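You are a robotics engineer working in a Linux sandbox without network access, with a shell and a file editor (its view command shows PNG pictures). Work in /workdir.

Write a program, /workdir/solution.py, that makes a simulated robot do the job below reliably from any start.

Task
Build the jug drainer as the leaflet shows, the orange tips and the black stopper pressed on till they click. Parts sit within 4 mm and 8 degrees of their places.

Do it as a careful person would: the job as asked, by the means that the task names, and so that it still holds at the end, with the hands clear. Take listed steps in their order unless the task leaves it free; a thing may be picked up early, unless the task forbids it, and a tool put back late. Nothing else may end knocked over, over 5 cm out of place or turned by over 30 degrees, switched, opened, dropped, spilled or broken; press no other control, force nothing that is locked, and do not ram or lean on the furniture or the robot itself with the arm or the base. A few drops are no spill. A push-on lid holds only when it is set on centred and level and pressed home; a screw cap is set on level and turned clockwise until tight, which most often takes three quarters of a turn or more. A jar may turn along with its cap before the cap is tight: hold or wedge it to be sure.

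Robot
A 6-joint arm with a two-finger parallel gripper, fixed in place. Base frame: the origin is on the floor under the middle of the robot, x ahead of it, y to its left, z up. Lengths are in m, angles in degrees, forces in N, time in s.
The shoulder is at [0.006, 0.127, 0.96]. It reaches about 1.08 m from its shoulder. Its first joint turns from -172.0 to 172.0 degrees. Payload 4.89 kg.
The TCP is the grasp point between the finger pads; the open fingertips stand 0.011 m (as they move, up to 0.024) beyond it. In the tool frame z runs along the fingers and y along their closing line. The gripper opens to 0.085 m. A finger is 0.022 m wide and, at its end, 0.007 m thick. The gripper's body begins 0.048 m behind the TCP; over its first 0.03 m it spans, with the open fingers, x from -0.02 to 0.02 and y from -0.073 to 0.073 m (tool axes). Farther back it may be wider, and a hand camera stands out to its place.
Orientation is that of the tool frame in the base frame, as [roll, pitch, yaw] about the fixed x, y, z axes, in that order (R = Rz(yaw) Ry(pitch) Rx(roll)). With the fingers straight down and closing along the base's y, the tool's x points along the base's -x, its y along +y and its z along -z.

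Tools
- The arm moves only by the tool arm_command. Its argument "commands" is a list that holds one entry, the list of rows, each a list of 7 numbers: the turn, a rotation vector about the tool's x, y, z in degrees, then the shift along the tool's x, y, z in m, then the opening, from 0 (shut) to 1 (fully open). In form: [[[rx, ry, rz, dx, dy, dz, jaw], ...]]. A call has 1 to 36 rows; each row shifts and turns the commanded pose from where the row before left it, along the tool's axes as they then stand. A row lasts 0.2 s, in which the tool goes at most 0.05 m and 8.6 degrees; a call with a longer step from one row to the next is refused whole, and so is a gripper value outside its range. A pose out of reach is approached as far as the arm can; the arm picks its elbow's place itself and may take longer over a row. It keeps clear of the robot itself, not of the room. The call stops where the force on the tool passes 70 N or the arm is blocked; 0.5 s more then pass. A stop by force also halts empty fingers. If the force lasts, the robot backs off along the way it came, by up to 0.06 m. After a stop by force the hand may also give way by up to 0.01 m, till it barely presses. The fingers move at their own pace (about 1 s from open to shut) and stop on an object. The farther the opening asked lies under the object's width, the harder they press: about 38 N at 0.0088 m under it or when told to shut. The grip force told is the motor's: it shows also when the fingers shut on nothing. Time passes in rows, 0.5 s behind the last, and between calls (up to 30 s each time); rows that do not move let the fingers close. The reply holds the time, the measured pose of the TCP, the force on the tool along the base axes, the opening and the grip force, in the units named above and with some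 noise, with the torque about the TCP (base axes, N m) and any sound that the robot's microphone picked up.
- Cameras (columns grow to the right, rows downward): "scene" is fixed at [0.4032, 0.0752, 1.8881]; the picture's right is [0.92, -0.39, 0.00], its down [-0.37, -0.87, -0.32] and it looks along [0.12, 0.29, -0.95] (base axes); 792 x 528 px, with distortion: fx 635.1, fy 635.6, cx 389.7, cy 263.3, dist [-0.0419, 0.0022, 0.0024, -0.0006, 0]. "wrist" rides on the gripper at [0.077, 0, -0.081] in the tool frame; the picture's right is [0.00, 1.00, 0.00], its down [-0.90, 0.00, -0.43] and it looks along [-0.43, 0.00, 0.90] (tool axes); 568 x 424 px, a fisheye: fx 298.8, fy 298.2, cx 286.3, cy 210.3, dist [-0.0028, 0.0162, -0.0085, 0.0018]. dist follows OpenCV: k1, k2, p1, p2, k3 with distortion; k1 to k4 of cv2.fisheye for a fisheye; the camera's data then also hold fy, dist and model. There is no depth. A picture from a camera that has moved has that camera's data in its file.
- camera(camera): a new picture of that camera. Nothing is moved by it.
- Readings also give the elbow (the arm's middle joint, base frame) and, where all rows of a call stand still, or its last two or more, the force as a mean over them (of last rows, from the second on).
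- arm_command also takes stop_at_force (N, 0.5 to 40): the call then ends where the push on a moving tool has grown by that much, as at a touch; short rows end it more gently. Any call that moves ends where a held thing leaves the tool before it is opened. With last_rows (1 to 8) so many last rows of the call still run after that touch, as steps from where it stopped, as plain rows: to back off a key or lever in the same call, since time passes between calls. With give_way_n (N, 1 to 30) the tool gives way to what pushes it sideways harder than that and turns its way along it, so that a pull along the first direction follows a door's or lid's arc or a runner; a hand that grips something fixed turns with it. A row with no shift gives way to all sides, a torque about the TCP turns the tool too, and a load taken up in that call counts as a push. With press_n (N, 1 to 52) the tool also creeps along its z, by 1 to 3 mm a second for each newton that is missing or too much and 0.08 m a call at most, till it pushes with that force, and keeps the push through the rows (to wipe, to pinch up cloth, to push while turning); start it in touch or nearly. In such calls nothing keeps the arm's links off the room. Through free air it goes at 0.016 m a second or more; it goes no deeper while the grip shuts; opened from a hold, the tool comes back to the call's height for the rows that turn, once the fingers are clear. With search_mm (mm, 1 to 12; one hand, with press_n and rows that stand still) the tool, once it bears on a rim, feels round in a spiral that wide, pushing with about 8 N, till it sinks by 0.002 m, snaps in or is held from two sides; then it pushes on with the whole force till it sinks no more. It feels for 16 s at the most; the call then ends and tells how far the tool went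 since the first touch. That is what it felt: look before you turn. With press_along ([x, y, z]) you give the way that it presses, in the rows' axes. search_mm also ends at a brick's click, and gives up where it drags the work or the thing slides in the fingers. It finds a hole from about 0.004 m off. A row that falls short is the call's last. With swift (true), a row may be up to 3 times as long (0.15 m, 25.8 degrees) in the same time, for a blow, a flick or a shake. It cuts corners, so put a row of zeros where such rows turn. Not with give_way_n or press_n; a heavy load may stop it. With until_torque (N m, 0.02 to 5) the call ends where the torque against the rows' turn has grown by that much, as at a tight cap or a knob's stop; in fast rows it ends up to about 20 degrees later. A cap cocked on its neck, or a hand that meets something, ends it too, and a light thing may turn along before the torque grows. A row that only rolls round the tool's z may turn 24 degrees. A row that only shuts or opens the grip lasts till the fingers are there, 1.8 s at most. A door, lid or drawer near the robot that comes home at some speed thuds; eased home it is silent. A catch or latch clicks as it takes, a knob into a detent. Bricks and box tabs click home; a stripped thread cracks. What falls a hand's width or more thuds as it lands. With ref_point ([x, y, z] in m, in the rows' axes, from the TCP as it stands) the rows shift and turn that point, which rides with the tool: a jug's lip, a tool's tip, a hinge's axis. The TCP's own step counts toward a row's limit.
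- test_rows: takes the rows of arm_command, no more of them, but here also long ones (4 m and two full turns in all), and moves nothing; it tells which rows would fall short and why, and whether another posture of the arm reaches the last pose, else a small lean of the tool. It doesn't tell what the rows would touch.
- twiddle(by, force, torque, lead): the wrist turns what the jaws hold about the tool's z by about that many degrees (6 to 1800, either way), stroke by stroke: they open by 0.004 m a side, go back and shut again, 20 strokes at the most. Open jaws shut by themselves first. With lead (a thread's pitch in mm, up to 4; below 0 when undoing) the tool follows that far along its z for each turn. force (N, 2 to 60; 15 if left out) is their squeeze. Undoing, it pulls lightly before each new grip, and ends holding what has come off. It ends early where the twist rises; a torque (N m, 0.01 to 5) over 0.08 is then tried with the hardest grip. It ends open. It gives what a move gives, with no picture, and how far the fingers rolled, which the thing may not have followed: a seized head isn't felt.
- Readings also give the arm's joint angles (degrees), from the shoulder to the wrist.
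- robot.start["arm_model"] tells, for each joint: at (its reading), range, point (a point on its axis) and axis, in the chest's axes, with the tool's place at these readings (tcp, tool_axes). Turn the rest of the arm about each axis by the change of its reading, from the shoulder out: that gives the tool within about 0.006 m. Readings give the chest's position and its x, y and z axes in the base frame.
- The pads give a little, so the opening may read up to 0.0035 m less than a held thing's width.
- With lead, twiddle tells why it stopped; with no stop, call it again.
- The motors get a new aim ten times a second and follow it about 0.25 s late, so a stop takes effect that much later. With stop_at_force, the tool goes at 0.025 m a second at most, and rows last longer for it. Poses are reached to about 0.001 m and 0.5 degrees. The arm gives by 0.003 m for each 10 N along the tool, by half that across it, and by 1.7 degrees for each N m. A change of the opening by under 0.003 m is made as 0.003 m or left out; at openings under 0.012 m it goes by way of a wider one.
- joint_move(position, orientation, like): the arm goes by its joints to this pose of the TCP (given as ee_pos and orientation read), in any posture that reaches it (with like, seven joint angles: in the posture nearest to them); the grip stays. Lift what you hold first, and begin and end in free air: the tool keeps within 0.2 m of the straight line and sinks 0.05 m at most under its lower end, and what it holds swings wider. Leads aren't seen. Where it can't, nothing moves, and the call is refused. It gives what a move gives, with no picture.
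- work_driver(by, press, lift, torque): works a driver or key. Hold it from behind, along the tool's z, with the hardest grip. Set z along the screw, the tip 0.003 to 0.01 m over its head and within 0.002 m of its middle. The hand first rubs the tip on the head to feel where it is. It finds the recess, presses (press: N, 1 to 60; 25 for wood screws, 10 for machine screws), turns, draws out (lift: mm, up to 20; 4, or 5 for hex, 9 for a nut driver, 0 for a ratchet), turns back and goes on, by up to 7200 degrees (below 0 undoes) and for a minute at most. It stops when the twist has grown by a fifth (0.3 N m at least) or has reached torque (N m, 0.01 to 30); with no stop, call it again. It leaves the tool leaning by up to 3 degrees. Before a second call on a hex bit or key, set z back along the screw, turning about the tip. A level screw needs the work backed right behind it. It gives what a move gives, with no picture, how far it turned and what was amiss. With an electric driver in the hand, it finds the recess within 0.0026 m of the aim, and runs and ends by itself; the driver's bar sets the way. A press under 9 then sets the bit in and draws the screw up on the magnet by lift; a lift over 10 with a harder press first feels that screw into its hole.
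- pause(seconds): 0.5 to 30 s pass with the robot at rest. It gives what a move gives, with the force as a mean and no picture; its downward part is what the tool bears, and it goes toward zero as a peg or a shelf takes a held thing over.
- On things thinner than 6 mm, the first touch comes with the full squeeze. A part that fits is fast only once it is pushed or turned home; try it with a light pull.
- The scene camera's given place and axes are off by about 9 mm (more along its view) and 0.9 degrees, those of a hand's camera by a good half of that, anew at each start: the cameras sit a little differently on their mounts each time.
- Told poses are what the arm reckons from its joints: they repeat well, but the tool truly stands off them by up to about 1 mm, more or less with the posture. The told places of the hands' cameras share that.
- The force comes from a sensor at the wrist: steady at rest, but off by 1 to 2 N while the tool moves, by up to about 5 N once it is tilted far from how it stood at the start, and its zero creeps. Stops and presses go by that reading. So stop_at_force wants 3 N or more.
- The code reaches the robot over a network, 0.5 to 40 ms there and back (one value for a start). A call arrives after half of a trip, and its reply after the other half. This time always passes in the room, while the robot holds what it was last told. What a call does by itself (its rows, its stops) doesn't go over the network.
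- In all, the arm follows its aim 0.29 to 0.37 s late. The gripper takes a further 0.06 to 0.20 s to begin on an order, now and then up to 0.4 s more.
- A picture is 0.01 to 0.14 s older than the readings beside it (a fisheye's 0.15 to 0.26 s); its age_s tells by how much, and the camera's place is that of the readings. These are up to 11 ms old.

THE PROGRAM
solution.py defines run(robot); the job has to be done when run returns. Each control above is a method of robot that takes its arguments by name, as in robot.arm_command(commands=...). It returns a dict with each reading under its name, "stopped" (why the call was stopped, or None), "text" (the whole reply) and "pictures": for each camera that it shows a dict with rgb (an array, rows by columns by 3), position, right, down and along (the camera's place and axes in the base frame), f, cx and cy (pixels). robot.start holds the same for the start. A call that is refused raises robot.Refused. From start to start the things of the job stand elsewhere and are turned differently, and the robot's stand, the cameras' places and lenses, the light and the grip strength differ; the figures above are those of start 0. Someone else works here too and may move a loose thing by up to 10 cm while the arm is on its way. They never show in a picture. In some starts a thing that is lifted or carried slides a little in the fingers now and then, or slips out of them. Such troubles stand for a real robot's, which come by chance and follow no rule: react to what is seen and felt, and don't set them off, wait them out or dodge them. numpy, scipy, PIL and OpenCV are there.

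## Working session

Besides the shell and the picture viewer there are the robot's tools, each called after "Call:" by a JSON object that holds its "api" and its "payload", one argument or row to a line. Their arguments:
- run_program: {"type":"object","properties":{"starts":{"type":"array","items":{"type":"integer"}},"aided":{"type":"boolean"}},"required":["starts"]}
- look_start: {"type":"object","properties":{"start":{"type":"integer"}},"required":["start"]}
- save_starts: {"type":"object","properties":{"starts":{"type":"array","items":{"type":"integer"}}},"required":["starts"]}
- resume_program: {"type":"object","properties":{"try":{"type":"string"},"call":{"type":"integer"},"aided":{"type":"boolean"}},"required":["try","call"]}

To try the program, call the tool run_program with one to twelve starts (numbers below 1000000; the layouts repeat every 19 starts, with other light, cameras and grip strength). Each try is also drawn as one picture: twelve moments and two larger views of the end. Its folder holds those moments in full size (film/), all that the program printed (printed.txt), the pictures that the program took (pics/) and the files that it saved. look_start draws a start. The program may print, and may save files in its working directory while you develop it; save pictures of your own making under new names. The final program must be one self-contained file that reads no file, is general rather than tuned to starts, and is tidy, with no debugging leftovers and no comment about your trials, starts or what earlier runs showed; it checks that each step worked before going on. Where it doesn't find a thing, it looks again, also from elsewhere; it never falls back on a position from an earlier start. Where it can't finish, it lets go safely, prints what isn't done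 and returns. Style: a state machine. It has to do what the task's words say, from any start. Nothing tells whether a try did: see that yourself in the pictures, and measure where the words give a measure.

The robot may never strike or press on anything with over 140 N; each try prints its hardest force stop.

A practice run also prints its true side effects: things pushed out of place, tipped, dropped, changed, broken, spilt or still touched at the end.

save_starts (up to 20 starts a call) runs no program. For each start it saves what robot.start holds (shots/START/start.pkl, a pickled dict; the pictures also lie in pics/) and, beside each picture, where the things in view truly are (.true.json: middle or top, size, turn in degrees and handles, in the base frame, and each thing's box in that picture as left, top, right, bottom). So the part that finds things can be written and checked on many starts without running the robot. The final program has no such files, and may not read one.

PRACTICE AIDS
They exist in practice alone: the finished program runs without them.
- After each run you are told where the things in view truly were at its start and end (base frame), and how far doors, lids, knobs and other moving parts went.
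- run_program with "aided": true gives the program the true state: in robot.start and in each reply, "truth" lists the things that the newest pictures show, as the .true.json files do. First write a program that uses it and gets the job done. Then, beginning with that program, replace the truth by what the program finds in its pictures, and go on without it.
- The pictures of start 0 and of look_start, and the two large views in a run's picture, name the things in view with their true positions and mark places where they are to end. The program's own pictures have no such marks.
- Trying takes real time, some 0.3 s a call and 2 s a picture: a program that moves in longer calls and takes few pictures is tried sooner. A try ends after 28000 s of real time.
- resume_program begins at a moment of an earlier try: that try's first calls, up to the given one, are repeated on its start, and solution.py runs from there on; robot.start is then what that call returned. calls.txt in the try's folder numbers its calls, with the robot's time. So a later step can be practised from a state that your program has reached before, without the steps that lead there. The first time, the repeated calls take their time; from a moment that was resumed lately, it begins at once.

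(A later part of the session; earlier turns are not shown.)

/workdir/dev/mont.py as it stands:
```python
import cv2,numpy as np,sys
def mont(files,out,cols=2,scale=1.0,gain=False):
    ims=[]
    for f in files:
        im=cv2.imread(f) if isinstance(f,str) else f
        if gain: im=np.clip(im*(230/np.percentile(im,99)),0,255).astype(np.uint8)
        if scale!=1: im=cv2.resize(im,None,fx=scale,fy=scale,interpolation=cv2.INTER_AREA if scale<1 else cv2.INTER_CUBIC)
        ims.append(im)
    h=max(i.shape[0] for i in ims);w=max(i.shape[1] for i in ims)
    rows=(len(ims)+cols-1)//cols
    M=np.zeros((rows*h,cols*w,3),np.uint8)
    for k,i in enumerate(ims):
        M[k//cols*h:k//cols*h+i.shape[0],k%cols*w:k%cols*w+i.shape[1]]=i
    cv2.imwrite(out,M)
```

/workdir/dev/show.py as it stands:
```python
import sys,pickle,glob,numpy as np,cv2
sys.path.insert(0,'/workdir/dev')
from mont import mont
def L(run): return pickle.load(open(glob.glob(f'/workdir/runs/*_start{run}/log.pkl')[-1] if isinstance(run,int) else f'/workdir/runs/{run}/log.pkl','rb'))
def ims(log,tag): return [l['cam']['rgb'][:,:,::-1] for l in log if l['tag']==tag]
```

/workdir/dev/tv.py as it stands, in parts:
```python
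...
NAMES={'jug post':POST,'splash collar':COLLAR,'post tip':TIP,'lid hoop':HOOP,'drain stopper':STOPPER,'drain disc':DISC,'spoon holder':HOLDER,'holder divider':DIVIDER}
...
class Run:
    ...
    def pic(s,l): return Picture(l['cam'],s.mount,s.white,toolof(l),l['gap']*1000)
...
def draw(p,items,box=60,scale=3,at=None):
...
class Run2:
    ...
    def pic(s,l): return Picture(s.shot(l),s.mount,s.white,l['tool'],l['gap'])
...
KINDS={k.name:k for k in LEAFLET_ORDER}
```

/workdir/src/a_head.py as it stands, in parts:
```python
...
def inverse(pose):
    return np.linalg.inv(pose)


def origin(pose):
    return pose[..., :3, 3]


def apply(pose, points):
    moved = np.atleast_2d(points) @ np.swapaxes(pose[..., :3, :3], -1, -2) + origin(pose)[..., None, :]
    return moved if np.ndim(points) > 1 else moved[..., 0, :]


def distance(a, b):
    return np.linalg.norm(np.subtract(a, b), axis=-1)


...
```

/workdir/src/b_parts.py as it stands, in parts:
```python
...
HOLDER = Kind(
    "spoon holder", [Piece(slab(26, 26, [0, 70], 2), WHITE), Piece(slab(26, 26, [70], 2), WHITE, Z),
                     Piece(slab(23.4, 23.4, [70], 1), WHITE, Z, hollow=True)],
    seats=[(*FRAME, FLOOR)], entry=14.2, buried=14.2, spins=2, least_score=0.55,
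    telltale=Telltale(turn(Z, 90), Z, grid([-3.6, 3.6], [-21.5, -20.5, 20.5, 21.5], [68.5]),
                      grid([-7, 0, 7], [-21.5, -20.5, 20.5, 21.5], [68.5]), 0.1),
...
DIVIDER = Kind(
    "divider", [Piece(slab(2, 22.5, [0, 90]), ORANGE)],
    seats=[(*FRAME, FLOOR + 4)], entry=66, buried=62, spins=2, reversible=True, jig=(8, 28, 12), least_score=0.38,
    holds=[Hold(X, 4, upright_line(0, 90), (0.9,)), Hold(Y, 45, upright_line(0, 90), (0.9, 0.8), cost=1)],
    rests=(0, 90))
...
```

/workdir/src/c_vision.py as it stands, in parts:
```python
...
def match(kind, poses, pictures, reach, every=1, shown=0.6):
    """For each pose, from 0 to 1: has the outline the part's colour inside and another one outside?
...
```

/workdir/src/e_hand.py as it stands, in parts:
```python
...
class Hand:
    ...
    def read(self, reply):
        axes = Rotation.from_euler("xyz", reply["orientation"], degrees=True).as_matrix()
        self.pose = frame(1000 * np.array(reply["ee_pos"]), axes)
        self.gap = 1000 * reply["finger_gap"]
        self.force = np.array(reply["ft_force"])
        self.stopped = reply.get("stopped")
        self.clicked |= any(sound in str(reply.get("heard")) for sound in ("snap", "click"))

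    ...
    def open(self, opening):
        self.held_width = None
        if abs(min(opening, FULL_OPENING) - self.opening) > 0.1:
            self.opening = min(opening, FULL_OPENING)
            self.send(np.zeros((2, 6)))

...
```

```bash
cd /workdir; cat > dev/v.py <<'E'
import sys,re,glob
run=sys.argv[1];lo=int(sys.argv[2]) if len(sys.argv)>2 else 0;hi=int(sys.argv[3]) if len(sys.argv)>3 else 99999
f=glob.glob(f'/workdir/runs/*{run}/o.txt');f.sort();t=open(f[-1]).read()
t=re.sub(r"'press_along': \[.*?\],? ?","",t);t=re.sub(r"stopped in row \d+: ","",t);t=re.sub(r"; the commanded pose[^'\"]*","",t)
for a,b in(("the force on the tool changed by as much as was asked","F"),("{'stop_at_force': ","{"),("'the tool went since the first touch'","went"),("'stopped': ",""),("it sank and bears again, or is held from two sides","sank"),("'press_n': ","P"),("'search_mm': ","S"),("'heard': ",""),(" seat None",""),(" true tilt","/")): t=t.replace(a,b)
out='';call=0;last=''
for l in t.split('\n'):
    m=re.match(r'([A-Z_]+) call (\d+) t=(\d+) (.*)',l)
    if m:
        call=int(m[2])
        if not lo<=call<=hi: continue
        if m[1]=='CHOOSE': continue
        if m[1] in('LOCATE','SURVEY','INSPECT') or m[4]!=last: out+='\n'+m[4]+':'
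        last=m[4];out+=' |'+m[1][:5]+m[2]
    elif lo<=call<=hi and 'lag' not in l and 'cpu' not in l: out+=' '+re.sub(r'\s+',' ',l).strip().replace('[ ','[')
print(out)
E
python dev/v.py 013_start3 36
```

```text
post 0: |LOCAT36 [-275.7 82.5 84. ] tilt 0 ERR [-0.4 -0.5 0.2]/ 0 |PICK40 plan cost 0.4 final True w 16 lean 15->15 gap 15.6 [-1.6 0. 117.8] |CARRY47 |ALIGN50 slip [0. -0. -0.] [0.1 0.1 -0. ] goal z 848.1 |INSER52 > 53 {5} {"F's line, as far along as the tool got"} [-0.8, -1.3, 1.7] z 847.8 |VERIF55 [118.2 43.7 94.1] tilt 0 ERR [-0.3 -0.2 -0.6]/ 0 seat 0
post 1: |LOCAT61 [-359.6 102.6 84. ] tilt 0 ERR [-0.3 0.4 0.2]/ 0 |PICK65 plan cost 0.4 final True w 16 lean 15->15 gap 15.6 [-1.6 -0. 118.3] |CARRY72 |ALIGN75 slip [0.4 -0. 1.4] [0. 0.1 -0. ] goal z 847.0 |INSER77 > 78 {5} {"F's line, as far along as the tool got"} [-0.6, -1.1, 1.0] z 848.5 |VERIF80 [-0.1 44.5 93.7] tilt 0 ERR [-0.1 -0.3 -1. ]/ 0 seat 1
post 2: |LOCAT86 [-443.2 122.3 84. ] tilt 0 ERR [-0.3 -0.1 0.2]/ 0 |PICK90 plan cost 0.4 final True w 16 lean 15->15 gap 15.6 [-1.6 -0. 118.2] |CARRY97 |ALIGN100 slip [0.4 -0. 1.4] [0.1 0. -0. ] goal z 847.0 |INSER102 > 103 {5} {"F's line, as far along as the tool got"} [-0.5, -0.9, 0.6] z 848.2 |VERIF105 [-118.1 44.8 93.5] tilt 0 ERR [0.1 0.1 -1.3]/ 0 seat 2
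collar 0: |LOCAT111 [-292. 14.9 14. ] tilt 0 ERR [0. -0.3 0.3]/ 0 |PICK115 plan cost 0.8 final True w 52 lean 0->0 gap 50.3 [-0. -0. 23.4] |CARRY122 |ALIGN125 slip [0. -0. -1.] [0. 0.5 0. ] goal z 846.7 |INSER127 |VERIF130 [117.6 45. 49.1] tilt 0 ERR [-0. 0.2 0.4]/ 0 seat 0
collar 1: |LOCAT137 [-375.8 34.9 14. ] tilt 0 ERR [0.1 0.5 0.3]/ 0 |PICK143 plan cost 0.8 final True w 52 lean 0->0 gap 51.7 [-0. 0. 23.5] |CARRY150 |ALIGN153 slip [0.1 -0. 1.3] [0. -0.4 -0. ] goal z 844.4 |INSER155 |VERIF158 [0.1 44.3 49. ] tilt 0 ERR [-0.1 0.4 0.2]/ 0 seat 1
collar 2: |LOCAT165 [-459.6 54.9 14. ] tilt 0 ERR [0.2 0.3 0.3]/ 0 |PICK171 EXC Blocked err [53.6 770.2 741.9] raise Blocked |BACK_178
collar 2: |LOCAT179 [-459.6 54.9 14. ] tilt 0 ERR [-16.8 59.3 0.3]/ 0 |SEEK184 [-408.3 20.8 15.1] tilt 4 ERR [1. 0.3 1.3]/ 0
collar 2: |LOCAT191 [-409.2 20.7 14. ] tilt 0 ERR [0.3 0.9 0.3]/ 0 |PICK195 plan cost 0.8 final True w 52 lean 0->0 gap 52.0 [-0. 0. 22.9] |CARRY202 |ALIGN205 slip [-0. -0. -0.1] [0. -0. 0.] goal z 845.3 |INSER207 |VERIF210 [-118.9 44.3 48.7] tilt 1 ERR [0.2 0.1 -0.1]/ 0 seat 2
orange tip 0: |LOCAT217 [-309.4 -56.9 20. ] tilt 0 ERR [-0.1 0.5 0.3]/ 0 |PICK223 plan cost 0.6 final True w 24 lean 0->0 gap 20.7 [0. -0. 25.1] |CARRY230 |ALIGN233 slip [0. -0. 0.1] [0. 0.1 -0. ] goal z 895.3 |INSER235 > 236 {5} {"F's line, as far along as the tool got"} [-0.5, -0.9, 0.2] z 901.5 > 237 {P26, S3} {went: [-0.0008, 0.002, -0.0019]} [-0.5, -1.1, 7.2] z 898.8 |PRESS240 > 243 {5} {"F's line, as far along as the tool got"} [-1.1, -1.4, 0.9] z 920.8 > 244 {P38, } {'snap'} [-0.4, -0.4, 38.8] z 915.3 |VERIF246 [118. 44.5 173. ] tilt 0 ERR [-0. -0.5 2.2]/ 0 seat 0
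orange tip 1: |LOCAT251 [-393. -36.8 20. ] tilt 0 ERR [0.2 0.2 0.3]/ 0 |PICK255 plan cost 0.6 final True w 24 lean 0->0 gap 20.4 [0. -0. 24.9] |CARRY262 |ALIGN265 slip [-0. -0. -0.1] [0. -0. -0.] goal z 895.2 |INSER267 > 268 {5} {"F's line, as far along as the tool got"} [-0.6, -0.9, 0.1] z 902.1 > 269 {P26, S3} {went: [0.0021, 0.0016, -0.0016]} [-0.2, -1.3, 10.0] z 898.7 |PRESS272 > 275 {5} {"F's line, as far along as the tool got"} [0.1, -0.5, 1.1] z 920.7 > 276 {P38, } {'snap'} [-0.9, -0.7, 37.4] z 915.5 |VERIF278 [0.1 44.2 173.4] tilt 1 ERR [-0.1 -0.6 2.6]/ 0 seat 1
orange tip 2: |LOCAT283 [-476.8 -16.7 20. ] tilt 0 ERR [0.4 1. 0.3]/ 0 |PICK287 plan cost 0.6 final True w 24 lean 0->0 gap 20.4 [-0. -0. 26.1] |CARRY294 |ALIGN297 slip [-0. 0. -0.2] [0. -0.3 -0. ] goal z 896.6 |INSER299 > 300 {5} {"F's line, as far along as the tool got"} [-0.4, -0.8, 1.9] z 904.3 > 301 {P26, S3} {'sank', went: [0.0009, 0.0018, -0.0094], 'snap'} [-0.3, -0.3, 1.8] z 893.8 |VERIF304 [-118.1 44.8 172.9] tilt 0 ERR [0.1 0. 2.1]/ 0 seat 2
hoop 0: |LOCAT309 [229.4 -63.2 54.5] tilt 0 ERR [0.3 0.5 0.8]/ 0 |PICK313 plan cost 0.2 final True w 58 lean 0->0 gap 57.6 [0. -0. 73.8] |CARRY320 |ALIGN323 slip [-0.1 -0. -0.3] [0.1 0.1 0. ] goal z 804.4 |INSER325 > 326 {5} {"F's line, as far along as the tool got"} [-0.4, -0.4, 1.2] z 804.2 |VERIF328 [-155.3 -53.7 65.3] tilt 1 ERR [-0.3 -0.2 0.6]/ 0 seat 0
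hoop 1: |LOCAT333 [289.1 -69. 54.5] tilt 0 ERR [-0.3 0. 0.8]/ 0 |PICK337 plan cost 0.2 final True w 58 lean 0->0 gap 57.6 [-0. -0. 73.3] |CARRY344 |ALIGN347 slip [-0.2 -0. 0.8] [-0. 0.3 0. ] goal z 802.8 |INSER349 > 350 {5} {"F's line, as far along as the tool got"} [0.2, -0.9, 0.7] z 803.7 |VERIF352 [-119. -53.2 63.8] tilt 1 ERR [2. -0.9 -1.9]/ 4 seat 1
hoop 2: |LOCAT357 [348.6 -75. 54.5] tilt 0 ERR [-0.3 -0.5 0.8]/ 0 |PICK361 plan cost 0.2 final True w 58 lean 0->0 gap 57.6 [-0. 0. 72.3] |CARRY368 |ALIGN371 slip [-0.1 -0. -0.7] [0. 0.6 -0. ] goal z 803.2 |INSER373 > 374 {5} {"F's line, as far along as the tool got"} [-0.8, -1.4, 0.4] z 802.4 |VERIF376 [-81.5 -53.9 65.9] tilt 0 ERR [0.5 -0.3 1.2]/ 0 seat 2
stopper 0: |LOCAT381 [560.3 22.9 9.5] tilt 0 ERR [0.3 0.2 -0.2]/ 0 |PICK385 plan cost 0.5 final True w 24 lean 0->0 gap 20.7 [-0. 0. 25.] |CARRY392 |ALIGN395 slip [-0. 0. -0.2] [-0. 0. 0.] goal z 755.4 |INSER397 > 398 {5} {"F's line, as far along as the tool got"} [-0.2, -0.6, 1.7] z 756.0 > 399 {P26, S3} {'sank', went: [0.0, 0.0, -0.0016], 'snap'} [0.9, -0.5, 0.0] z 754.2 |VERIF402 [147.8 -54.7 29.7] tilt 1 ERR [-0.2 0. -0. ]/ 0 seat 0
drain disc 0: |LOCAT407 [472.1 -84.2 -0.5] tilt 162 ERR [-3.9 2.8 -18.2]/ 13 |PICK411 |SEEK411 [477.8 -84.7 20.1] tilt 16 ERR [0.2 -1.2 2.4]/ 13
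drain disc 0: |LOCAT418 [477.2 -84. 19.1] tilt 13 ERR [0.2 -0.3 1.4]/ 13 |PICK422 plan cost 0.4 final True w 11 lean 13->0 gap 12.1 [-0. 0. 29.9] |CARRY429 |ALIGN432 slip [-0. 0. -3.9] [0. 0.9 0. ] goal z 764.1 |INSER436 > 437 {5} {"F's line, as far along as the tool got"} [-0.3, -1.3, 1.1] z 766.9 |VERIF439 [-11.8 -53.6 34.7] tilt 1 ERR [0.4 0.5 2. ]/ 0 seat 0
spoon holder 0: |LOCAT444 [250.6 42.7 37.8] tilt 178 ERR [0.1 1.7 -5.9]/ 0 |PICK450 plan cost 15.5 final False w 52 lean 62->30 gap 52.0 [-13.9 -0. 37. ] |SET_D459 > 463 {4} {"F's line, as far along as the tool got"} [-1.2, -0.9, 1.4] z 751.9
spoon holder 0: |LOCAT465 [570. -0. 27.] tilt 90 ERR [5.2 -3.6 1.3]/ 90 |SEEK471 [561.7 -0.6 21.9] tilt 82 ERR [-1.7 1.2 -3.9]/ 90
spoon holder 0: |LOCAT478 [561.7 -0.6 21.9] tilt 82 ERR [-1.7 1.2 -3.9]/ 90 |SEEK482
spoon holder 0: |SURVE489 post [-118.1 44.8 93.5] tilt 0 post [-0.1 44.5 93.7] tilt 0 post [118.2 43.7 94.1] tilt 0 collar [0.1 44.3 49. ] tilt 0 collar [117.6 45. 49.1] tilt 0 orange tip [0.1 44.2 173.4] tilt 1 orange tip [118. 44.5 173. ] tilt 0 orange tip [-118.1 44.8 172.9] tilt 0 hoop [-155.3 -53.7 65.3] tilt 1 hoop [-119. -53.2 63.8] tilt 1 hoop [-81.5 -53.9 65.9] tilt 0 stopper [147.8 -54.7 29.7] tilt 1 divider [341.2 32.5 49.6] tilt 4 collar [-118.9 44.3 48.7] tilt 1 drain disc [-11.8 -53.6 34.7] tilt 1
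spoon holder 0: |SURVE510 post [-118.1 44.8 93.5] tilt 0 post [-0.1 44.5 93.7] tilt 0 post [118.2 43.7 94.1] tilt 0 collar [0.1 44.3 49. ] tilt 0 collar [117.6 45. 49.1] tilt 0 orange tip [0.1 44.2 173.4] tilt 1 orange tip [118. 44.5 173. ] tilt 0 orange tip [-118.1 44.8 172.9] tilt 0 hoop [-155.3 -53.7 65.3] tilt 1 hoop [-119. -53.2 63.8] tilt 1 hoop [-81.5 -53.9 65.9] tilt 0 stopper [147.8 -54.7 29.7] tilt 1 divider [341.2 32.5 49.6] tilt 4 collar [-118.9 44.3 48.7] tilt 1 drain disc [-11.8 -53.6 34.7] tilt 1 spoon holder [562.9 -0.3 24.8] tilt 87
spoon holder 0: |LOCAT532 [562.9 -0.3 24.8] tilt 87 ERR [-0.5 0.7 -0.9]/ 90 |SEEK536
spoon holder 0: |SURVE543 post [-118.1 44.8 93.5] tilt 0 post [-0.1 44.5 93.7] tilt 0 post [118.2 43.7 94.1] tilt 0 collar [0.1 44.3 49. ] tilt 0 collar [117.6 45. 49.1] tilt 0 orange tip [0.1 44.2 173.4] tilt 1 orange tip [118. 44.5 173. ] tilt 0 orange tip [-118.1 44.8 172.9] tilt 0 hoop [-155.3 -53.7 65.3] tilt 1 hoop [-119. -53.2 63.8] tilt 1 hoop [-81.5 -53.9 65.9] tilt 0 stopper [147.8 -54.7 29.7] tilt 1 divider [341.2 32.5 49.6] tilt 4 collar [-118.9 44.3 48.7] tilt 1 drain disc [-11.8 -53.6 34.7] tilt 1
spoon holder 0: |SURVE565 post [-118.1 44.8 93.5] tilt 0 post [-0.1 44.5 93.7] tilt 0 post [118.2 43.7 94.1] tilt 0 collar [0.1 44.3 49. ] tilt 0 collar [117.6 45. 49.1] tilt 0 orange tip [0.1 44.2 173.4] tilt 1 orange tip [118. 44.5 173. ] tilt 0 orange tip [-118.1 44.8 172.9] tilt 0 hoop [-155.3 -53.7 65.3] tilt 1 hoop [-119. -53.2 63.8] tilt 1 hoop [-81.5 -53.9 65.9] tilt 0 stopper [147.8 -54.7 29.7] tilt 1 divider [341.2 32.5 49.6] tilt 4 collar [-118.9 44.3 48.7] tilt 1 drain disc [-11.8 -53.6 34.7] tilt 1 spoon holder [562.3 0.6 21.5] tilt 85
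spoon holder 0: |LOCAT587 [562.3 0.6 21.5] tilt 85 ERR [-0.3 1.8 -4.2]/ 90 |SEEK591
spoon holder 0: |SURVE598 post [-118.1 44.8 93.5] tilt 0 post [-0.1 44.5 93.7] tilt 0 post [118.2 43.7 94.1] tilt 0 collar [0.1 44.3 49. ] tilt 0 collar [117.6 45. 49.1] tilt 0 orange tip [0.1 44.2 173.4] tilt 1 orange tip [118. 44.5 173. ] tilt 0 orange tip [-118.1 44.8 172.9] tilt 0 hoop [-155.3 -53.7 65.3] tilt 1 hoop [-119. -53.2 63.8] tilt 1 hoop [-81.5 -53.9 65.9] tilt 0 stopper [147.8 -54.7 29.7] tilt 1 divider [341.2 32.5 49.6] tilt 4 collar [-118.9 44.3 48.7] tilt 1 drain disc [-11.8 -53.6 34.7] tilt 1
spoon holder 0: |SURVE620 post [-118.1 44.8 93.5] tilt 0 post [-0.1 44.5 93.7] tilt 0 post [118.2 43.7 94.1] tilt 0 collar [0.1 44.3 49. ] tilt 0 collar [117.6 45. 49.1] tilt 0 orange tip [0.1 44.2 173.4] tilt 1 orange tip [118. 44.5 173. ] tilt 0 orange tip [-118.1 44.8 172.9] tilt 0 hoop [-155.3 -53.7 65.3] tilt 1 hoop [-119. -53.2 63.8] tilt 1 hoop [-81.5 -53.9 65.9] tilt 0 stopper [147.8 -54.7 29.7] tilt 1 divider [341.2 32.5 49.6] tilt 4 collar [-118.9 44.3 48.7] tilt 1 drain disc [-11.8 -53.6 34.7] tilt 1 spoon holder [561.6 -1.5 25.8] tilt 85 |GIVE_642
```

```bash
cd /workdir; python - <<'E'
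p='dev/v.py';s=open(p).read()
s=s.replace('''out='';''','''t=t.replace("{\\"F's line, as far along as the tool got\\"}","F");t=re.sub(r"(\\n     .*)+",lambda m:' ..'+m[0].split('\\n')[-1],t);t=re.sub(r"plan cost (\\S+) final (.)\\S+",r"c\\1\\2",t)
t=re.sub(r"\\n +> \\d+ \\{[45]\\} F \\[.*?\\]",r"\\n  F",t)
out=\'\';''')
s=s.replace("print(out)","""ok=lambda l:re.fullmatch(r'[^|]*\\|LOCAT[^|]*\\|PICK[^|]*\\|CARRY[^|]*\\|ALIGN[^|]*\\|INSER[^|>]*\\|VERIF[^|]*seat \\d',l)
print('\\n'.join(l.split('|')[0]+'ok' if ok(l) and len(sys.argv)<5 else l for l in out.split('\\n')).replace('ok\\n','ok; '))""")
open(p,'w').write(s)
E
python dev/v.py 013_start5 36; python dev/v.py 013_start6 36;  python dev/v.py 013_start9 36
```

```text
post 0: |LOCAT36 [-265.1 52.7 72.1] tilt 180 ERR [-0.6 -0.3 -11.4]/ 0 |PICK40 c14.3F w 16 lean 60->43 gap 15.5 [-5.4 0. 87.2] |SET_D47
post 0: ok; post 1: ok; post 2: |LOCAT105 [-436.3 37.1 73. ] tilt 180 ERR [-0.3 -0.9 -10.6]/ 0 |PICK109 c14.3F w 16 lean 60->43 gap 15.5 [-5.4 -0. 86.4] |SET_D116
post 2: |LOCAT123 [599. -6.8 7.9] tilt 90 ERR [1.7 0.1 0.3]/ 90 |PICK129 c11.6F w 16 lean 8->6 gap 15.5 [-19. -0. 114.6] |SET_D136
post 2: |LOCAT140 [600.7 1.2 7.8] tilt 90 ERR [0.5 0.6 0.2]/ 90 |PICK145 c11.6F w 16 lean 8->6 gap 15.5 [-19.7 0. 114.6] |SET_D152
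post 2: |LOCAT156 [600.6 1.9 8.1] tilt 90 ERR [0.9 0.1 0.5]/ 90 |PICK161 c11.6F w 16 lean 8->6 gap 15.5 [-19.3 -0. 114.6] |SET_D168
post 2: |LOCAT172 [600.9 2.3 7.9] tilt 90 ERR [0.4 0.2 0.3]/ 90 |PICK177 c11.6F w 16 lean 8->6 gap 15.5 [-20. 0. 114.6] |SET_D184
post 2: ok; collar 0: ok; collar 1: ok; collar 2: ok; orange tip 0: |LOCAT298 [-252.2 -90.4 20. ] tilt 0 ERR [0.1 -0.3 0.5]/ 0 |PICK304 c0.6T w 24 lean 0->0 gap 21.1 [-0. 0. 25.5] |CARRY311 |ALIGN314 slip [0. -0. 0.5] [-0. 0.6 -0. ] goal z 895.4 |INSER316 F z 902.1 > 318 {P26, S3} {went: [0.0018, 0.0016, -0.0016]} [0.1, 0.1, 8.6] z 899.2 |PRESS321 F z 920.6 > 325 {P38, } {'snap'} [0.6, 0.1, 37.2] z 915.0 |VERIF327 [118. 44.5 172.6] tilt 0 ERR [-0.2 -0.7 2. ]/ 0 seat 0
orange tip 1: |LOCAT332 [-337.7 -98.3 20. ] tilt 0 ERR [0.1 -0.3 0.5]/ 0 |PICK336 c0.6T w 24 lean 0->0 gap 21.5 [-0. 0. 25.4] |CARRY343 |ALIGN346 slip [-0. -0. 0.] [0. 0. 0.] goal z 895.8 |INSER348 F z 901.8 > 350 {P26, S3} {went: [-0.0027, 0.0003, -0.0015]} [0.8, 0.3, 8.9] z 898.9 |PRESS353 F z 920.5 > 357 {P38, } {'snap'} [0.5, -0.2, 38.2] z 915.2 |VERIF359 [-0.2 44.7 172.5] tilt 1 ERR [-0.4 -0.7 2. ]/ 0 seat 1
orange tip 2: |LOCAT364 [-423.5 -106.1 20. ] tilt 0 ERR [0.2 0.1 0.5]/ 0 |PICK368 c0.6T w 24 lean 0->0 gap 21.1 [0. -0. 24.9] |CARRY375 |ALIGN378 slip [0. -0. 0.] [0. -0.1 0. ] goal z 895.3 |INSER380 F z 901.7 > 382 {P26, S3} {went: [0.0002, 0.0025, -0.0017]} [0.3, 0.2, 8.1] z 898.8 |PRESS385 F z 920.4 > 389 {P38, } {'snap'} [0.8, -0.1, 38.3] z 915.1 |VERIF391 [-118.1 45.1 172.3] tilt 1 ERR [-0.2 0.1 1.8]/ 0 seat 2
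hoop 0: ok; hoop 1: ok; hoop 2: ok; stopper 0: |LOCAT468 [425.8 10.2 18.5] tilt 0 ERR [-0.5 -0.1 0.9]/ 0 |PICK474 c0.6T w 24 lean 0->0 gap 22.1 [0. -0. 25.5] |CARRY483 |ALIGN486 slip [-0. 0. -0.2] [0. -0.1 -0. ] goal z 756.2 |INSER488 F z 756.8 > 490 {P26, S3} {'sank', went: [-0.001, -0.0014, -0.0011], 'snap'} [0.3, 0.9, 2.7] z 755.5 |VERIF493 [147.9 -55.6 29.4] tilt 0 ERR [-0.1 -0.4 -0.1]/ 0 seat 0
drain disc 0: |LOCAT498 [476.1 -60.5 1.9] tilt 176 ERR [-1.1 -0.6 -19.7]/ 0 |PICK502 |SEEK502 [476.6 -61. 22.9] tilt 3 ERR [-1.1 -1.3 1.3]/ 0
drain disc 0: ok; spoon holder 0: |LOCAT535 [277.5 48.6 44. ] tilt 0 ERR [0.2 -0.9 0.4]/ 0 |PICK539 c0.2T w 52 lean 0->0 gap 52.1 [0. -0. 60.1] |CARRY546 |ALIGN549 slip [0.1 -0. -1.1] [0. 0.2 -0. ] goal z 791.7 |INSER551 F z 790.7 |VERIF554 [75.7 -55.9 55.1] tilt 180 ERR [-0.2 -0.5 0.5]/ 0
spoon holder 0: |LOCAT559 [75.4 -55.7 55. ] tilt 0 ERR [-0.3 -0.1 0.4]/ 0 |PICK563 c0.0T w 52 lean 0->0 gap 52.1 [-0. 0. 58.8] |CARRY570 |ALIGN573 slip [-0.7 -0. 1.7] [0. 4.5 0. ] goal z 787.6 |INSER579 F z 798.7 > 581 {P10, S4} {'sank', went: [-0.0007, 0.0, -0.0086]} [1.1, 0.8, 1.3] z 790.6 |VERIF584 [75.5 -55.2 55. ] tilt 0 ERR [-0.9 0.1 0.4]/ 0 seat 0
divider 0: |LOCAT589 [367.7 32.5 53.9] tilt 3 ERR [1.4 -0.2 0.3]/ 3 |PICK593 c0.3T w 4 lean 3->0 gap 4.0 [0. -0. 91.8] |CARRY600 |ALIGN603 slip [-0.4 -0. -1.5] [0. 2. 0.] goal z 827.8 |INSER607 F z 890.7 > 609 {P10, S4} {'sank', went: [0.0048, 0.0004, -0.0073]} [0.5, 1.3, 1.6] z 882.9 |VERIF612 [77.3 -54.7 68.1] tilt 1 ERR [-7.2 -5.8 -55.4]/ 15 seat 0
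divider 0: |INSPE617
post 0: |LOCAT623 [0.2 44.4 93.7] tilt 1 ERR [-0.3 -0.2 -0.8]/ 0 |SEEK627
post 0 ..     post [230.7 -20.9   8.6] tilt 92: |SURVE634
post 0: |LOCAT656 [229.5 -24.3 7.7] tilt 90 ERR [29.6 -127.2 -86.9]/ 0 |PICK660 |SEEK660 [238.7 23.4 7.2] tilt 93 ERR [70. -100.2 -87.3]/ 0
post 0: |LOCAT667 [238.7 23.4 7.2] tilt 93 ERR [70. -100.2 -87.3]/ 0 |SEEK671 [229.8 -21.2 6.4] tilt 89 ERR [32. -125.2 -88.1]/ 0
post 0: |LOCAT678 [229.7 -24.3 7.1] tilt 90 ERR [29.8 -127.4 -87.4]/ 0 |PICK682 |SEEK682 [284.3 -102.7 4.6] tilt 90 ERR [12.7 -221.4 -90. ]/ 0
post 0: |LOCAT689 [279.3 -103.5 12.3] tilt 99 ERR [8.6 -218.4 -82.3]/ 0 |PICK693 EXC Blocked err [534. 229.8 742.4] raise Blocked |BACK_700
post 0: |LOCAT701 [276.9 -108.3 23.5] tilt 71 ERR [3.6 -220.1 -71.1]/ 0 |PICK707 c10.9F w 16 lean 4->10 gap 85.1 [-5.8 0. 114.4]
post 0: |LOCAT709 [282.9 -103.3 12.3] tilt 94 ERR [11.3 -220.8 -82.3]/ 0 |PICK713 EXC Blocked err [543. 229.5 745.7] raise Blocked |BACK_720
post 0: |LOCAT721 [281.7 -102.5 11.1] tilt 95 ERR [11. -219.4 -83.5]/ 0 |PICK726 |SEEK726 [284.2 -101.5 7.4] tilt 87 ERR [13.5 -220.5 -87.1]/ 0
post 0: |LOCAT733 [277.2 -100.7 8.6] tilt 99 ERR [9.1 -215. -86. ]/ 0 |PICK737 |SEEK737 [284.8 -101.5 7.5] tilt 87 ERR [13.9 -220.9 -87.1]/ 0
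post 0: |LOCAT744 [282.1 -101.6 9.8] tilt 93 ERR [11.9 -219. -84.8]/ 0 |PICK748 |SEEK748 [283.3 -101.5 7.5] tilt 85 ERR [12.8 -219.8 -87.1]/ 0
post 0: |LOCAT755 [278.4 -106.2 19.2] tilt 75 ERR [6.1 -219.7 -75.4]/ 0 |PICK759 c10.9F w 16 lean 7->10 gap 85.1 [-7.2 0. 115. ]
post 0: |LOCAT761 [282. -101.5 9. ] tilt 87 ERR [11.9 -218.9 -85.6]/ 0 |PICK765 EXC Blocked err [572.3 188.1 746.5] raise Blocked |BACK_772 |GIVE_772

post 0: |LOCAT36 [-284.4 68.3 72.8] tilt 180 ERR [-0.4 -1.3 -10.8]/ 0 |PICK40 c14.2F w 16 lean 60->43 gap 15.6 [-5.4 0. 88.2] |SET_D47
post 0: ok; post 1: ok; post 2: ok; collar 0: ok; collar 1: |LOCAT156 [-371.6 0.7 16.5] tilt 12 ERR [0.9 0.5 3. ]/ 0 |PICK162 c0.7T w 52 lean 12->0 gap 84.7 [0. 0. 21.1]
collar 1: |LOCAT164 [-371.6 0.7 16.5] tilt 12 ERR [61.9 -59.5 3. ]/ 0 |SEEK168 [-282. 18.1 17.7] tilt 8 ERR [0.5 -1.2 4.2]/ 0
collar 1: |LOCAT175 [-282.9 18.8 16.4] tilt 12 ERR [0.4 -0. 2.8]/ 0 |PICK179 c0.7T w 52 lean 4->8 gap 50.7 [-1.9 0. 20.2] |CARRY186 |ALIGN189 slip [0.1 -0. -1.5] [0. -1.2 0. ] goal z 844.1 |INSER191 F z 882.6 > 193 {P10, S4} {went: [0.0012, -0.0025, 0.0001]} [-2.1, 3.1, 9.0] z 831.6 |VERIF196 [-0.1 45.1 48.9] tilt 0 ERR [-0.7 -0.4 0.4]/ 0 seat 1
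collar 2: ok; orange tip 0: |LOCAT231 [-285.9 -75.1 20. ] tilt 0 ERR [0. -0.6 0.5]/ 0 |PICK237 c0.6T w 24 lean 0->0 gap 20.7 [0. -0. 24.8] |CARRY244 |ALIGN247 slip [-0. -0. -0.4] [0. -0.4 0. ] goal z 895.7 |INSER249 F z 901.5 > 251 {P26, S3} {went: [-0.0023, 0.0016, -0.0017]} [0.0, -0.6, 7.7] z 898.8 |PRESS254 F z 920.8 > 258 {P38, } {'snap'} [-1.1, 0.3, 36.9] z 915.4 |VERIF260 [117.8 44.7 172.7] tilt 0 ERR [-1.1 -0.4 2.1]/ 0 seat 0
orange tip 1: |LOCAT265 [-372. -74.1 20. ] tilt 0 ERR [-0.2 -0.2 0.5]/ 0 |PICK269 c0.6T w 24 lean 0->0 gap 20.4 [-0. 0. 26.8] |CARRY276 |ALIGN279 slip [0. -0. -0.1] [0. -0.2 0. ] goal z 897.4 |INSER281 F z 903.5 > 283 {P26, S3} {went: [-0.002, -0.0008, -0.0018]} [-0.6, -0.2, 7.0] z 900.6 |PRESS286 F z 920.9 > 290 {P38, } {'snap'} [-0.4, -0.4, 37.5] z 915.4 |VERIF292 [-0.5 44.7 172.9] tilt 0 ERR [-1.3 -0.3 2.3]/ 0 seat 1
orange tip 2: |LOCAT297 [-457.5 -72.9 20. ] tilt 0 ERR [1. 0. 0.5]/ 0 |PICK301 c0.6T w 24 lean 0->0 gap 20.4 [-0. 0. 25.2] |CARRY308 |ALIGN311 slip [0. -0. 0.1] [0. -0. 0.] goal z 895.6 |INSER313 F z 901.9 > 315 {P26, S3} {went: [-0.0003, 0.0021, -0.0016]} [-0.7, -0.5, 7.4] z 898.9 |PRESS318 F z 920.9 > 322 {P38, } {'snap'} [-0.6, 0.4, 37.9] z 915.4 |VERIF324 [-117.9 45. 173.2] tilt 0 ERR [-0.6 -0.7 2.6]/ 0 seat 2
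hoop 0: |LOCAT329 [240.6 -69.7 54.5] tilt 2 ERR [-1.1 -1. 0.9]/ 0 |PICK333 c0.2T w 58 lean 2->0 gap 58.1 [-0. -0. 74.4] |CARRY340 |ALIGN343 slip [-0.4 -0. -5.6] [0. 1.9 -0. ] goal z 810.6 |INSER345 F z 811.5 |VERIF348 [-153.2 -53.6 72.3] tilt 0 ERR [-0.5 -0.1 6.8]/ 4
hoop 0: |LOCAT353 [-153.6 -54.4 72.2] tilt 0 ERR [-1.3 -0.4 6.7]/ 4 |SEEK357
hoop 0: |SURVE364
hoop 0: |SURVE385
hoop 0: |LOCAT407 [-9. -184.9 49.8] tilt 3 ERR [12.3 -194.8 -15.7]/ 4 |SEEK411
hoop 0: |SURVE418
hoop 0: |SURVE439
hoop 0: |SURVE461
hoop 0: |LOCAT483 [-81. -188. 48.3] tilt 6 ERR [-41.8 -147. -17.3]/ 4 |SEEK487
hoop 0: |SURVE494
hoop 0: |SURVE515 |GIVE_537

post 0: |LOCAT36 [-270.9 30.4 74.6] tilt 1 ERR [-0.2 -0.3 -9.2]/ 0 |PICK40 c0.3T w 16 lean 14->15 gap 16.0 [-1.6 0. 118.3] |CARRY47 |ALIGN50 slip [-0.4 -0.1 0.2] [0.2 3.2 -0.1] goal z 848.5 |INSER54 F z 862.9 > 56 {P10, S4} {'sank', went: [0.0025, 0.0012, -0.0241]} [0.2, -0.8, 0.4] z 838.6 |VERIF59 [117.5 45. 93.2] tilt 0 ERR [0.1 0.6 -1.6]/ 0 seat 0
post 1: ok; post 2: ok; collar 0: ok; collar 1: ok; collar 2: ok; orange tip 0: |LOCAT197 [-275.5 -113. 20. ] tilt 0 ERR [-0.1 0.8 0.2]/ 0 |PICK203 c0.6T w 24 lean 0->0 gap 20.7 [-0. 0. 25.3] |CARRY210 |ALIGN213 slip [-0.1 0. 0.9] [0. -0.4 0. ] goal z 894.6 |INSER215 F z 901.7 > 217 {P26, S3} {went: [-0.0014, -0.0003, -0.002]} [0.3, -0.2, 7.5] z 898.7 |ALIGN219 slip [-0.1 0. 3.7] [-0. -0.6 0. ] goal z 891.8 |INSER223 F z 900.3 > 225 {P26, S3} {went: [0.0017, 0.0015, -0.0013]} [0.0, -0.3, 7.5] z 898.8 |ALIGN227 slip [-2.2 0. 4.7] [-0. -0.6 0. ] goal z 890.8 |INSER229 F z 900.4 > 231 {P26, S3} {went: [0.0013, 0.0021, -0.0014]} [0.0, -0.3, 8.0] z 898.9 |SET_D233 > 236 {} {'the force on the tool passed its limit at 98 N (the readings are from after the stop)', 'snap'} [0.4, -0.5, 5.3] z 837.9 EXC Blocked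 err [232.1 696.8 837.9] self.carry_to(shift(30 * Z) @ self.plan.end) |BACK_236 |SET_D237 > 238 {} {'the force on the tool passed its limit at 80 N (the readings are from after the stop)'} [0.1, -1.0, 6.2] z 837.6 EXC Blocked err [233.5 699.2 837.6] self.carry_to(shift(30 * Z) @ self.plan.end) |BACK_238 |SET_D239 > 240 {} {'the force on the tool passed its limit at 80 N (the readings are from after the stop)'} [0.1, -0.9, 6.0] z 837.0 EXC Blocked err [234.3 700.1 837. ] self.carry_to(shift(30 * Z) @ self.plan.end) |BACK_240 |SET_D241 > 242 {} {'the force on the tool passed its limit at 81 N (the readings are from after the stop)'} [0.4, -0.3, 6.0] z 836.3 EXC Blocked err [235.4 702.3 836.3] self.carry_to(shift(30 * Z) @ self.plan.end) |BACK_242 |SET_D243 > 244 {} {'the force on the tool passed its limit at 101 N (the readings are from after the stop)'} [0.3, -0.9, 1.1] z 787.4 EXC Blocked err [230.9 693.9 787.4] self.carry_to(shift(30 * Z) @ self.plan.end) |BACK_244 EXC Blocked err [236. 701.9 878.1] self.hand.rise(45, 10) |BACK_245 |SET_D246 F z 741.2 |FIND_251 |CALIB259 mount [2.4 -0.6 1.6] [-0.1 0. 1.5] base [502.4 572.8 711.5]
orange tip 0: |SURVE268
orange tip 0: |LOCAT289 [-273.7 -111.5 24.9] tilt 67 ERR [1.1 1.3 0.5]/ 68 |PICK293 c6.1F w 24 lean 37->30 gap 23.8 [-11.4 -0. 26.7] |SET_D300 F z 747.2
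orange tip 0: |LOCAT307 [674.8 -38.9 12.8] tilt 59 ERR [1.2 0.4 1.4]/ 79 |PICK312 c12.5F w 24 lean 9->33 gap 24.2 [-16.5 -0. 14. ] |SET_D319 F z 737.7 > 323 {} {'thud'} [1.1, -0.8, 0.2] z 737.7
orange tip 0: |LOCAT324 [678. -41. 11.1] tilt 82 ERR [-0.1 0.7 0.6]/ 87 |PICK329 c7.5F w 24 lean 45->38 gap 23.8 [14.4 0. 26.2] |SET_D336 > 338 {} {'the held thing left the tool'} [1.3, -0.5, -0.3] z 769.1 EXC Slipped err [932.3 52.3 769.1] self.carry_to(shift(30 * Z) @ self.plan.end) |RECOV338 |SEEK341 [676.4 -31.7 12.2] tilt 83 ERR [0.5 0.2 1.7]/ 86
orange tip 0: |LOCAT349 [675.9 -31.2 11.8] tilt 72 ERR [0.5 1. 1.3]/ 86 |PICK353 c12.4F w 24 lean 10->18 gap 24.2 [-15.5 -0. 9.1] |SET_D360 F z 738.6
orange tip 0: |LOCAT364 [674.5 -41.1 11.1] tilt 88 ERR [-0.6 1.1 0.6]/ 90 |PICK369 c7.9F w 24 lean 50->38 gap 23.8 [-15. 0. 26.2] |SET_D376 > 378 {4} {"F's line, as far along as the tool got", 'pop'} [1.6, -0.4, -0.1] z 743.9
orange tip 0: |LOCAT380 [671. -38.9 14.8] tilt 44 ERR [0.6 0.1 0.3]/ 48 |PICK385 c2.1T w 24 lean 1->45 gap 24.2 [-9.1 -0. 16.3] |CARRY392 |ALIGN395 slip [0.4 0. 0.3] [0. -0.6 -0. ] goal z 887.4 |INSER399 > 401 {P26, S3} {} [1.9, -0.7, -1.0] z 803.8 |PRESS404 |VERIF409 [116.8 47.1 171. ] tilt 0 ERR [-3.6 1.5 117.5]/ 61
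orange tip 0: |LOCAT414 [116.8 47.1 171. ] tilt 0 ERR [-3.6 1.5 117.5]/ 61 |SEEK418 [122.5 50.8 34. ] tilt 97 ERR [3.1 -0.1 -19.4]/ 61 |GIVE_425
```

```bash
cd /workdir; export OMP_NUM_THREADS=1 OPENBLAS_NUM_THREADS=1; cat >> dev/tv.py <<'E'
def at(r,tag,call): return [l for l in r.log if l['tag']==tag and l['call']>call]
E
cat > dev/t9.py <<'E'
exec(open('/workdir/dev/tv.py').read())
ims=[]
for name,c in (('013_start6',343),('013_start5',603),('013_start5',573),('013_start3',432),('013_start3',233),('013_start3',125)):
    r=Run2(name);l=at(r,'align',c)[0];p=r.pic(l);T=l['tool']@inverse(l['grip']);k=KINDS[l['kind']]
    print(k.name,apply(T,k.middle),[(t['centre'],t['tilt']) for t in l['truth'] if NAMES.get(t['name']) is k and distance(np.array(t['centre'])*1000,apply(T,k.middle))<20])
    ims.append(draw(p,[(k,T)],box=105,scale=2))
r=Run2('013_start3')
for l in at(r,'locate',532)[:2]+at(r,'locate',444)[:1]:
    ims.append(draw(r.pic(l),[],box=105,scale=2,at=apply(l['pose'],HOLDER.middle)))
mont(ims,'view/a.png',3)
E
python dev/t9.py
```

```text
hoop [269.51 561.05 811.96] [([0.271, 0.561, 0.805], 1)]
divider [438.64 399.73 865.06] [([0.439, 0.4, 0.865], 2)]
spoon holder [439.06 399.36 799.98] [([0.44, 0.4, 0.799], 0)]
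drain disc [329.63 402.61 771.66] [([0.329, 0.402, 0.77], 1)]
orange tip [492.87 394.93 910.95] [([0.492, 0.394, 0.911], 1)]
collar [491.52 395.23 905.5 ] [([0.491, 0.395, 0.905], 0)]
```

View /workdir/view/a.png

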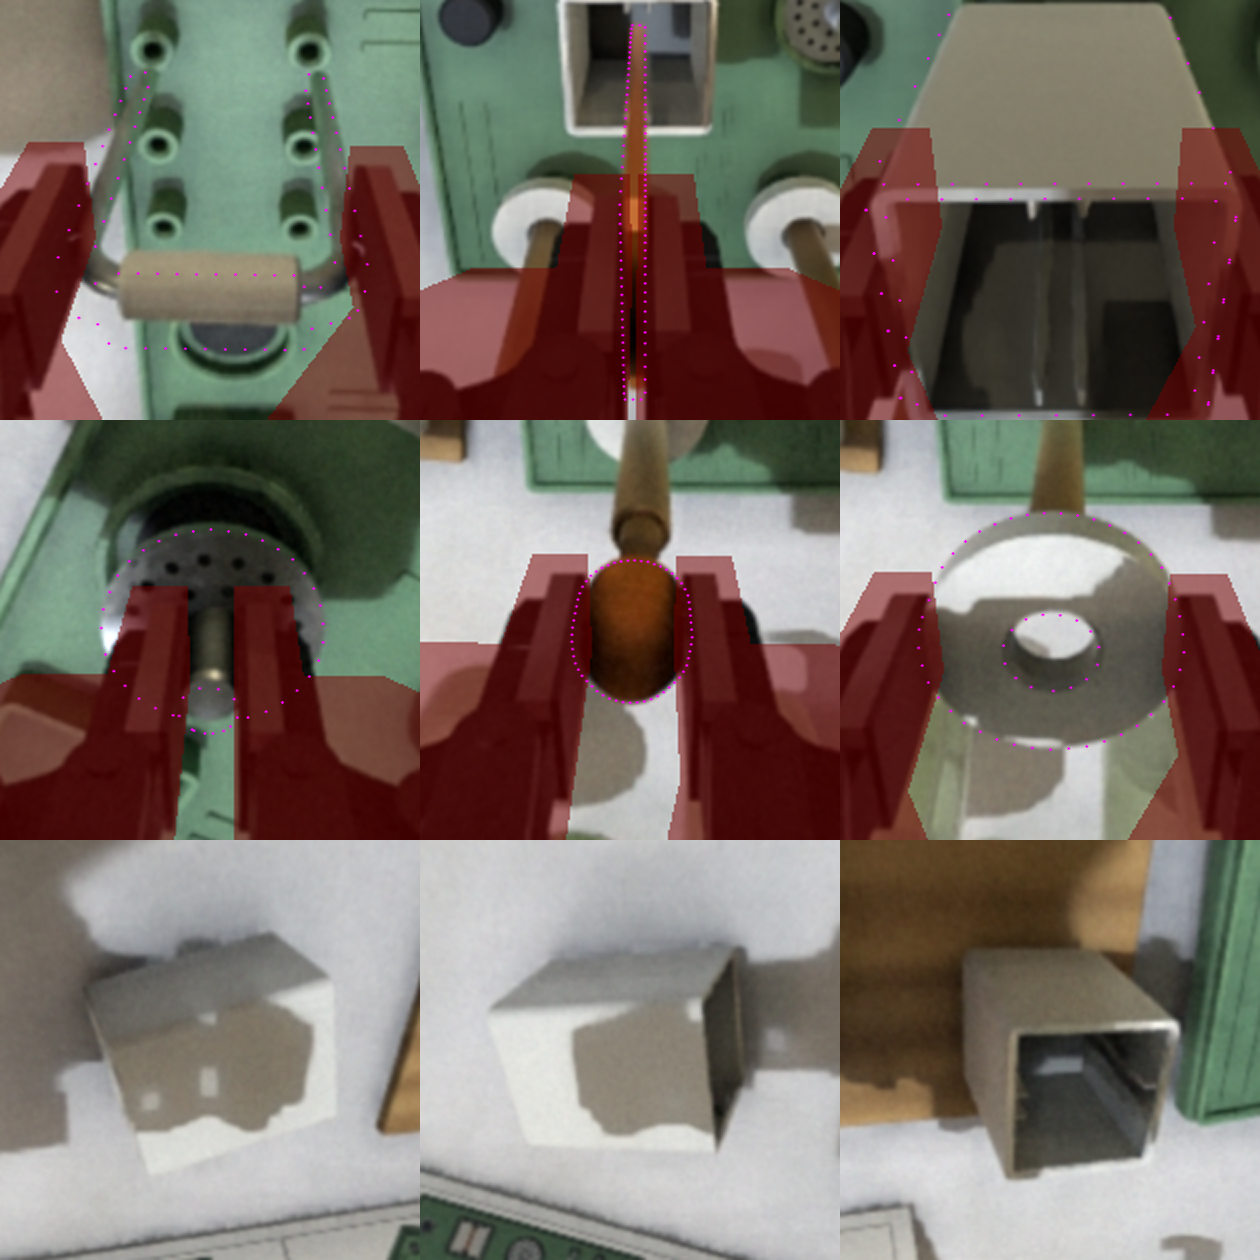

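```bash
cd /workdir; export OMP_NUM_THREADS=1 OPENBLAS_NUM_THREADS=1; cat > dev/t9.py <<'E'
exec(open('/workdir/dev/tv.py').read())
ims=[]
for name,c in (('013_start6',348),('013_start5',612)):
    r=Run2(name)
    for l in at(r,'verify',c)[:2]:
        p=r.pic(l);T=l['pose'];k=KINDS[l['kind']];print([t for t in l['truth'] if NAMES.get(t['name']) is k][-1:])
        ims.append(draw(p,[(k,T)],box=75,scale=2.7))
r=Run2('013_start5')
for l in at(r,'align',603)[:2]:
    p=r.pic(l);T=l['tool']@inverse(l['grip']);k=DIVIDER;ims.append(draw(p,[(k,T)],box=50,scale=4,at=origin(T)))
    print(origin(T),apply(T,k.middle),T[:3,2],[t for t in l['truth'] if NAMES.get(t['name']) in (k,HOLDER)])
mont(ims,'view/a.png',3)
E
python dev/t9.py; grep -A3 "^INSERT call 345" runs/013_start6/o.txt | cut -c1-250; sed -n 345,349p runs/013_start6/calls.txt | cut -c1-200
```

```text
[{'name': 'lid hoop', 'centre': [0.271, 0.56, 0.776], 'size': [0.012, 0.06, 0.091], 'yaw': 136.0, 'tilt': 4, 'foot_top_z': [0.73, 0.821]}]
[{'name': 'lid hoop', 'centre': [0.271, 0.56, 0.776], 'size': [0.012, 0.06, 0.091], 'yaw': 136.0, 'tilt': 4, 'foot_top_z': [0.73, 0.821]}]
[{'name': 'holder divider', 'centre': [0.447, 0.404, 0.834], 'size': [0.004, 0.045, 0.09], 'yaw': 136.0, 'tilt': 15, 'foot_top_z': [0.785, 0.884]}]
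[{'name': 'holder divider', 'centre': [0.447, 0.404, 0.834], 'size': [0.004, 0.045, 0.09], 'yaw': 136.0, 'tilt': 15, 'foot_top_z': [0.785, 0.884]}]
[438.59 399.68 820.06] [438.64 399.73 865.06] [0. 0. 1.] [{'name': 'spoon holder', 'centre': [0.439, 0.399, 0.765], 'size': [0.052, 0.052, 0.07], 'yaw': -45.0, 'tilt': 0, 'foot_top_z': [0.73, 0.8]}, {'name': 'holder divider', 'centre': [0.439, 0.4, 0.865], 'size': [0.004, 0.045, 0.09], 'yaw': 135.0, 'tilt': 2, 'foot_top_z': [0.819, 0.911]}]
[438.56 399.82 809.17] [438.59 399.82 854.17] [ 0. -0.  1.] [{'name': 'spoon holder', 'centre': [0.439, 0.399, 0.765], 'size': [0.052, 0.052, 0.07], 'yaw': -45.0, 'tilt': 0, 'foot_top_z': [0.73, 0.8]}, {'name': 'holder divider', 'centre': [0.438, 0.399, 0.855], 'size': [0.004, 0.045, 0.09], 'yaw': 135.0, 'tilt': 4, 'foot_top_z': [0.809, 0.902]}]
INSERT call 345 t=685 hoop 0
   > 346 {'stop_at_force': 5} {'stopped': "stopped in row 15: the force on the tool changed by as much as was asked; the commanded pose now lies on the row's line, as far along as the tool got"} [-0.3, 0.3, -0.7] z 811.5
VERIFY call 348 t=691 hoop 0
   [-153.2  -53.6   72.3] tilt 0 ERR [-0.5 -0.1  6.8] true tilt 4 seat None
345 684.7 s arm_command
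346 688.3 s arm_command
347 689.8 s arm_command
348 691.4 s arm_command
349 696.1 s arm_command
```

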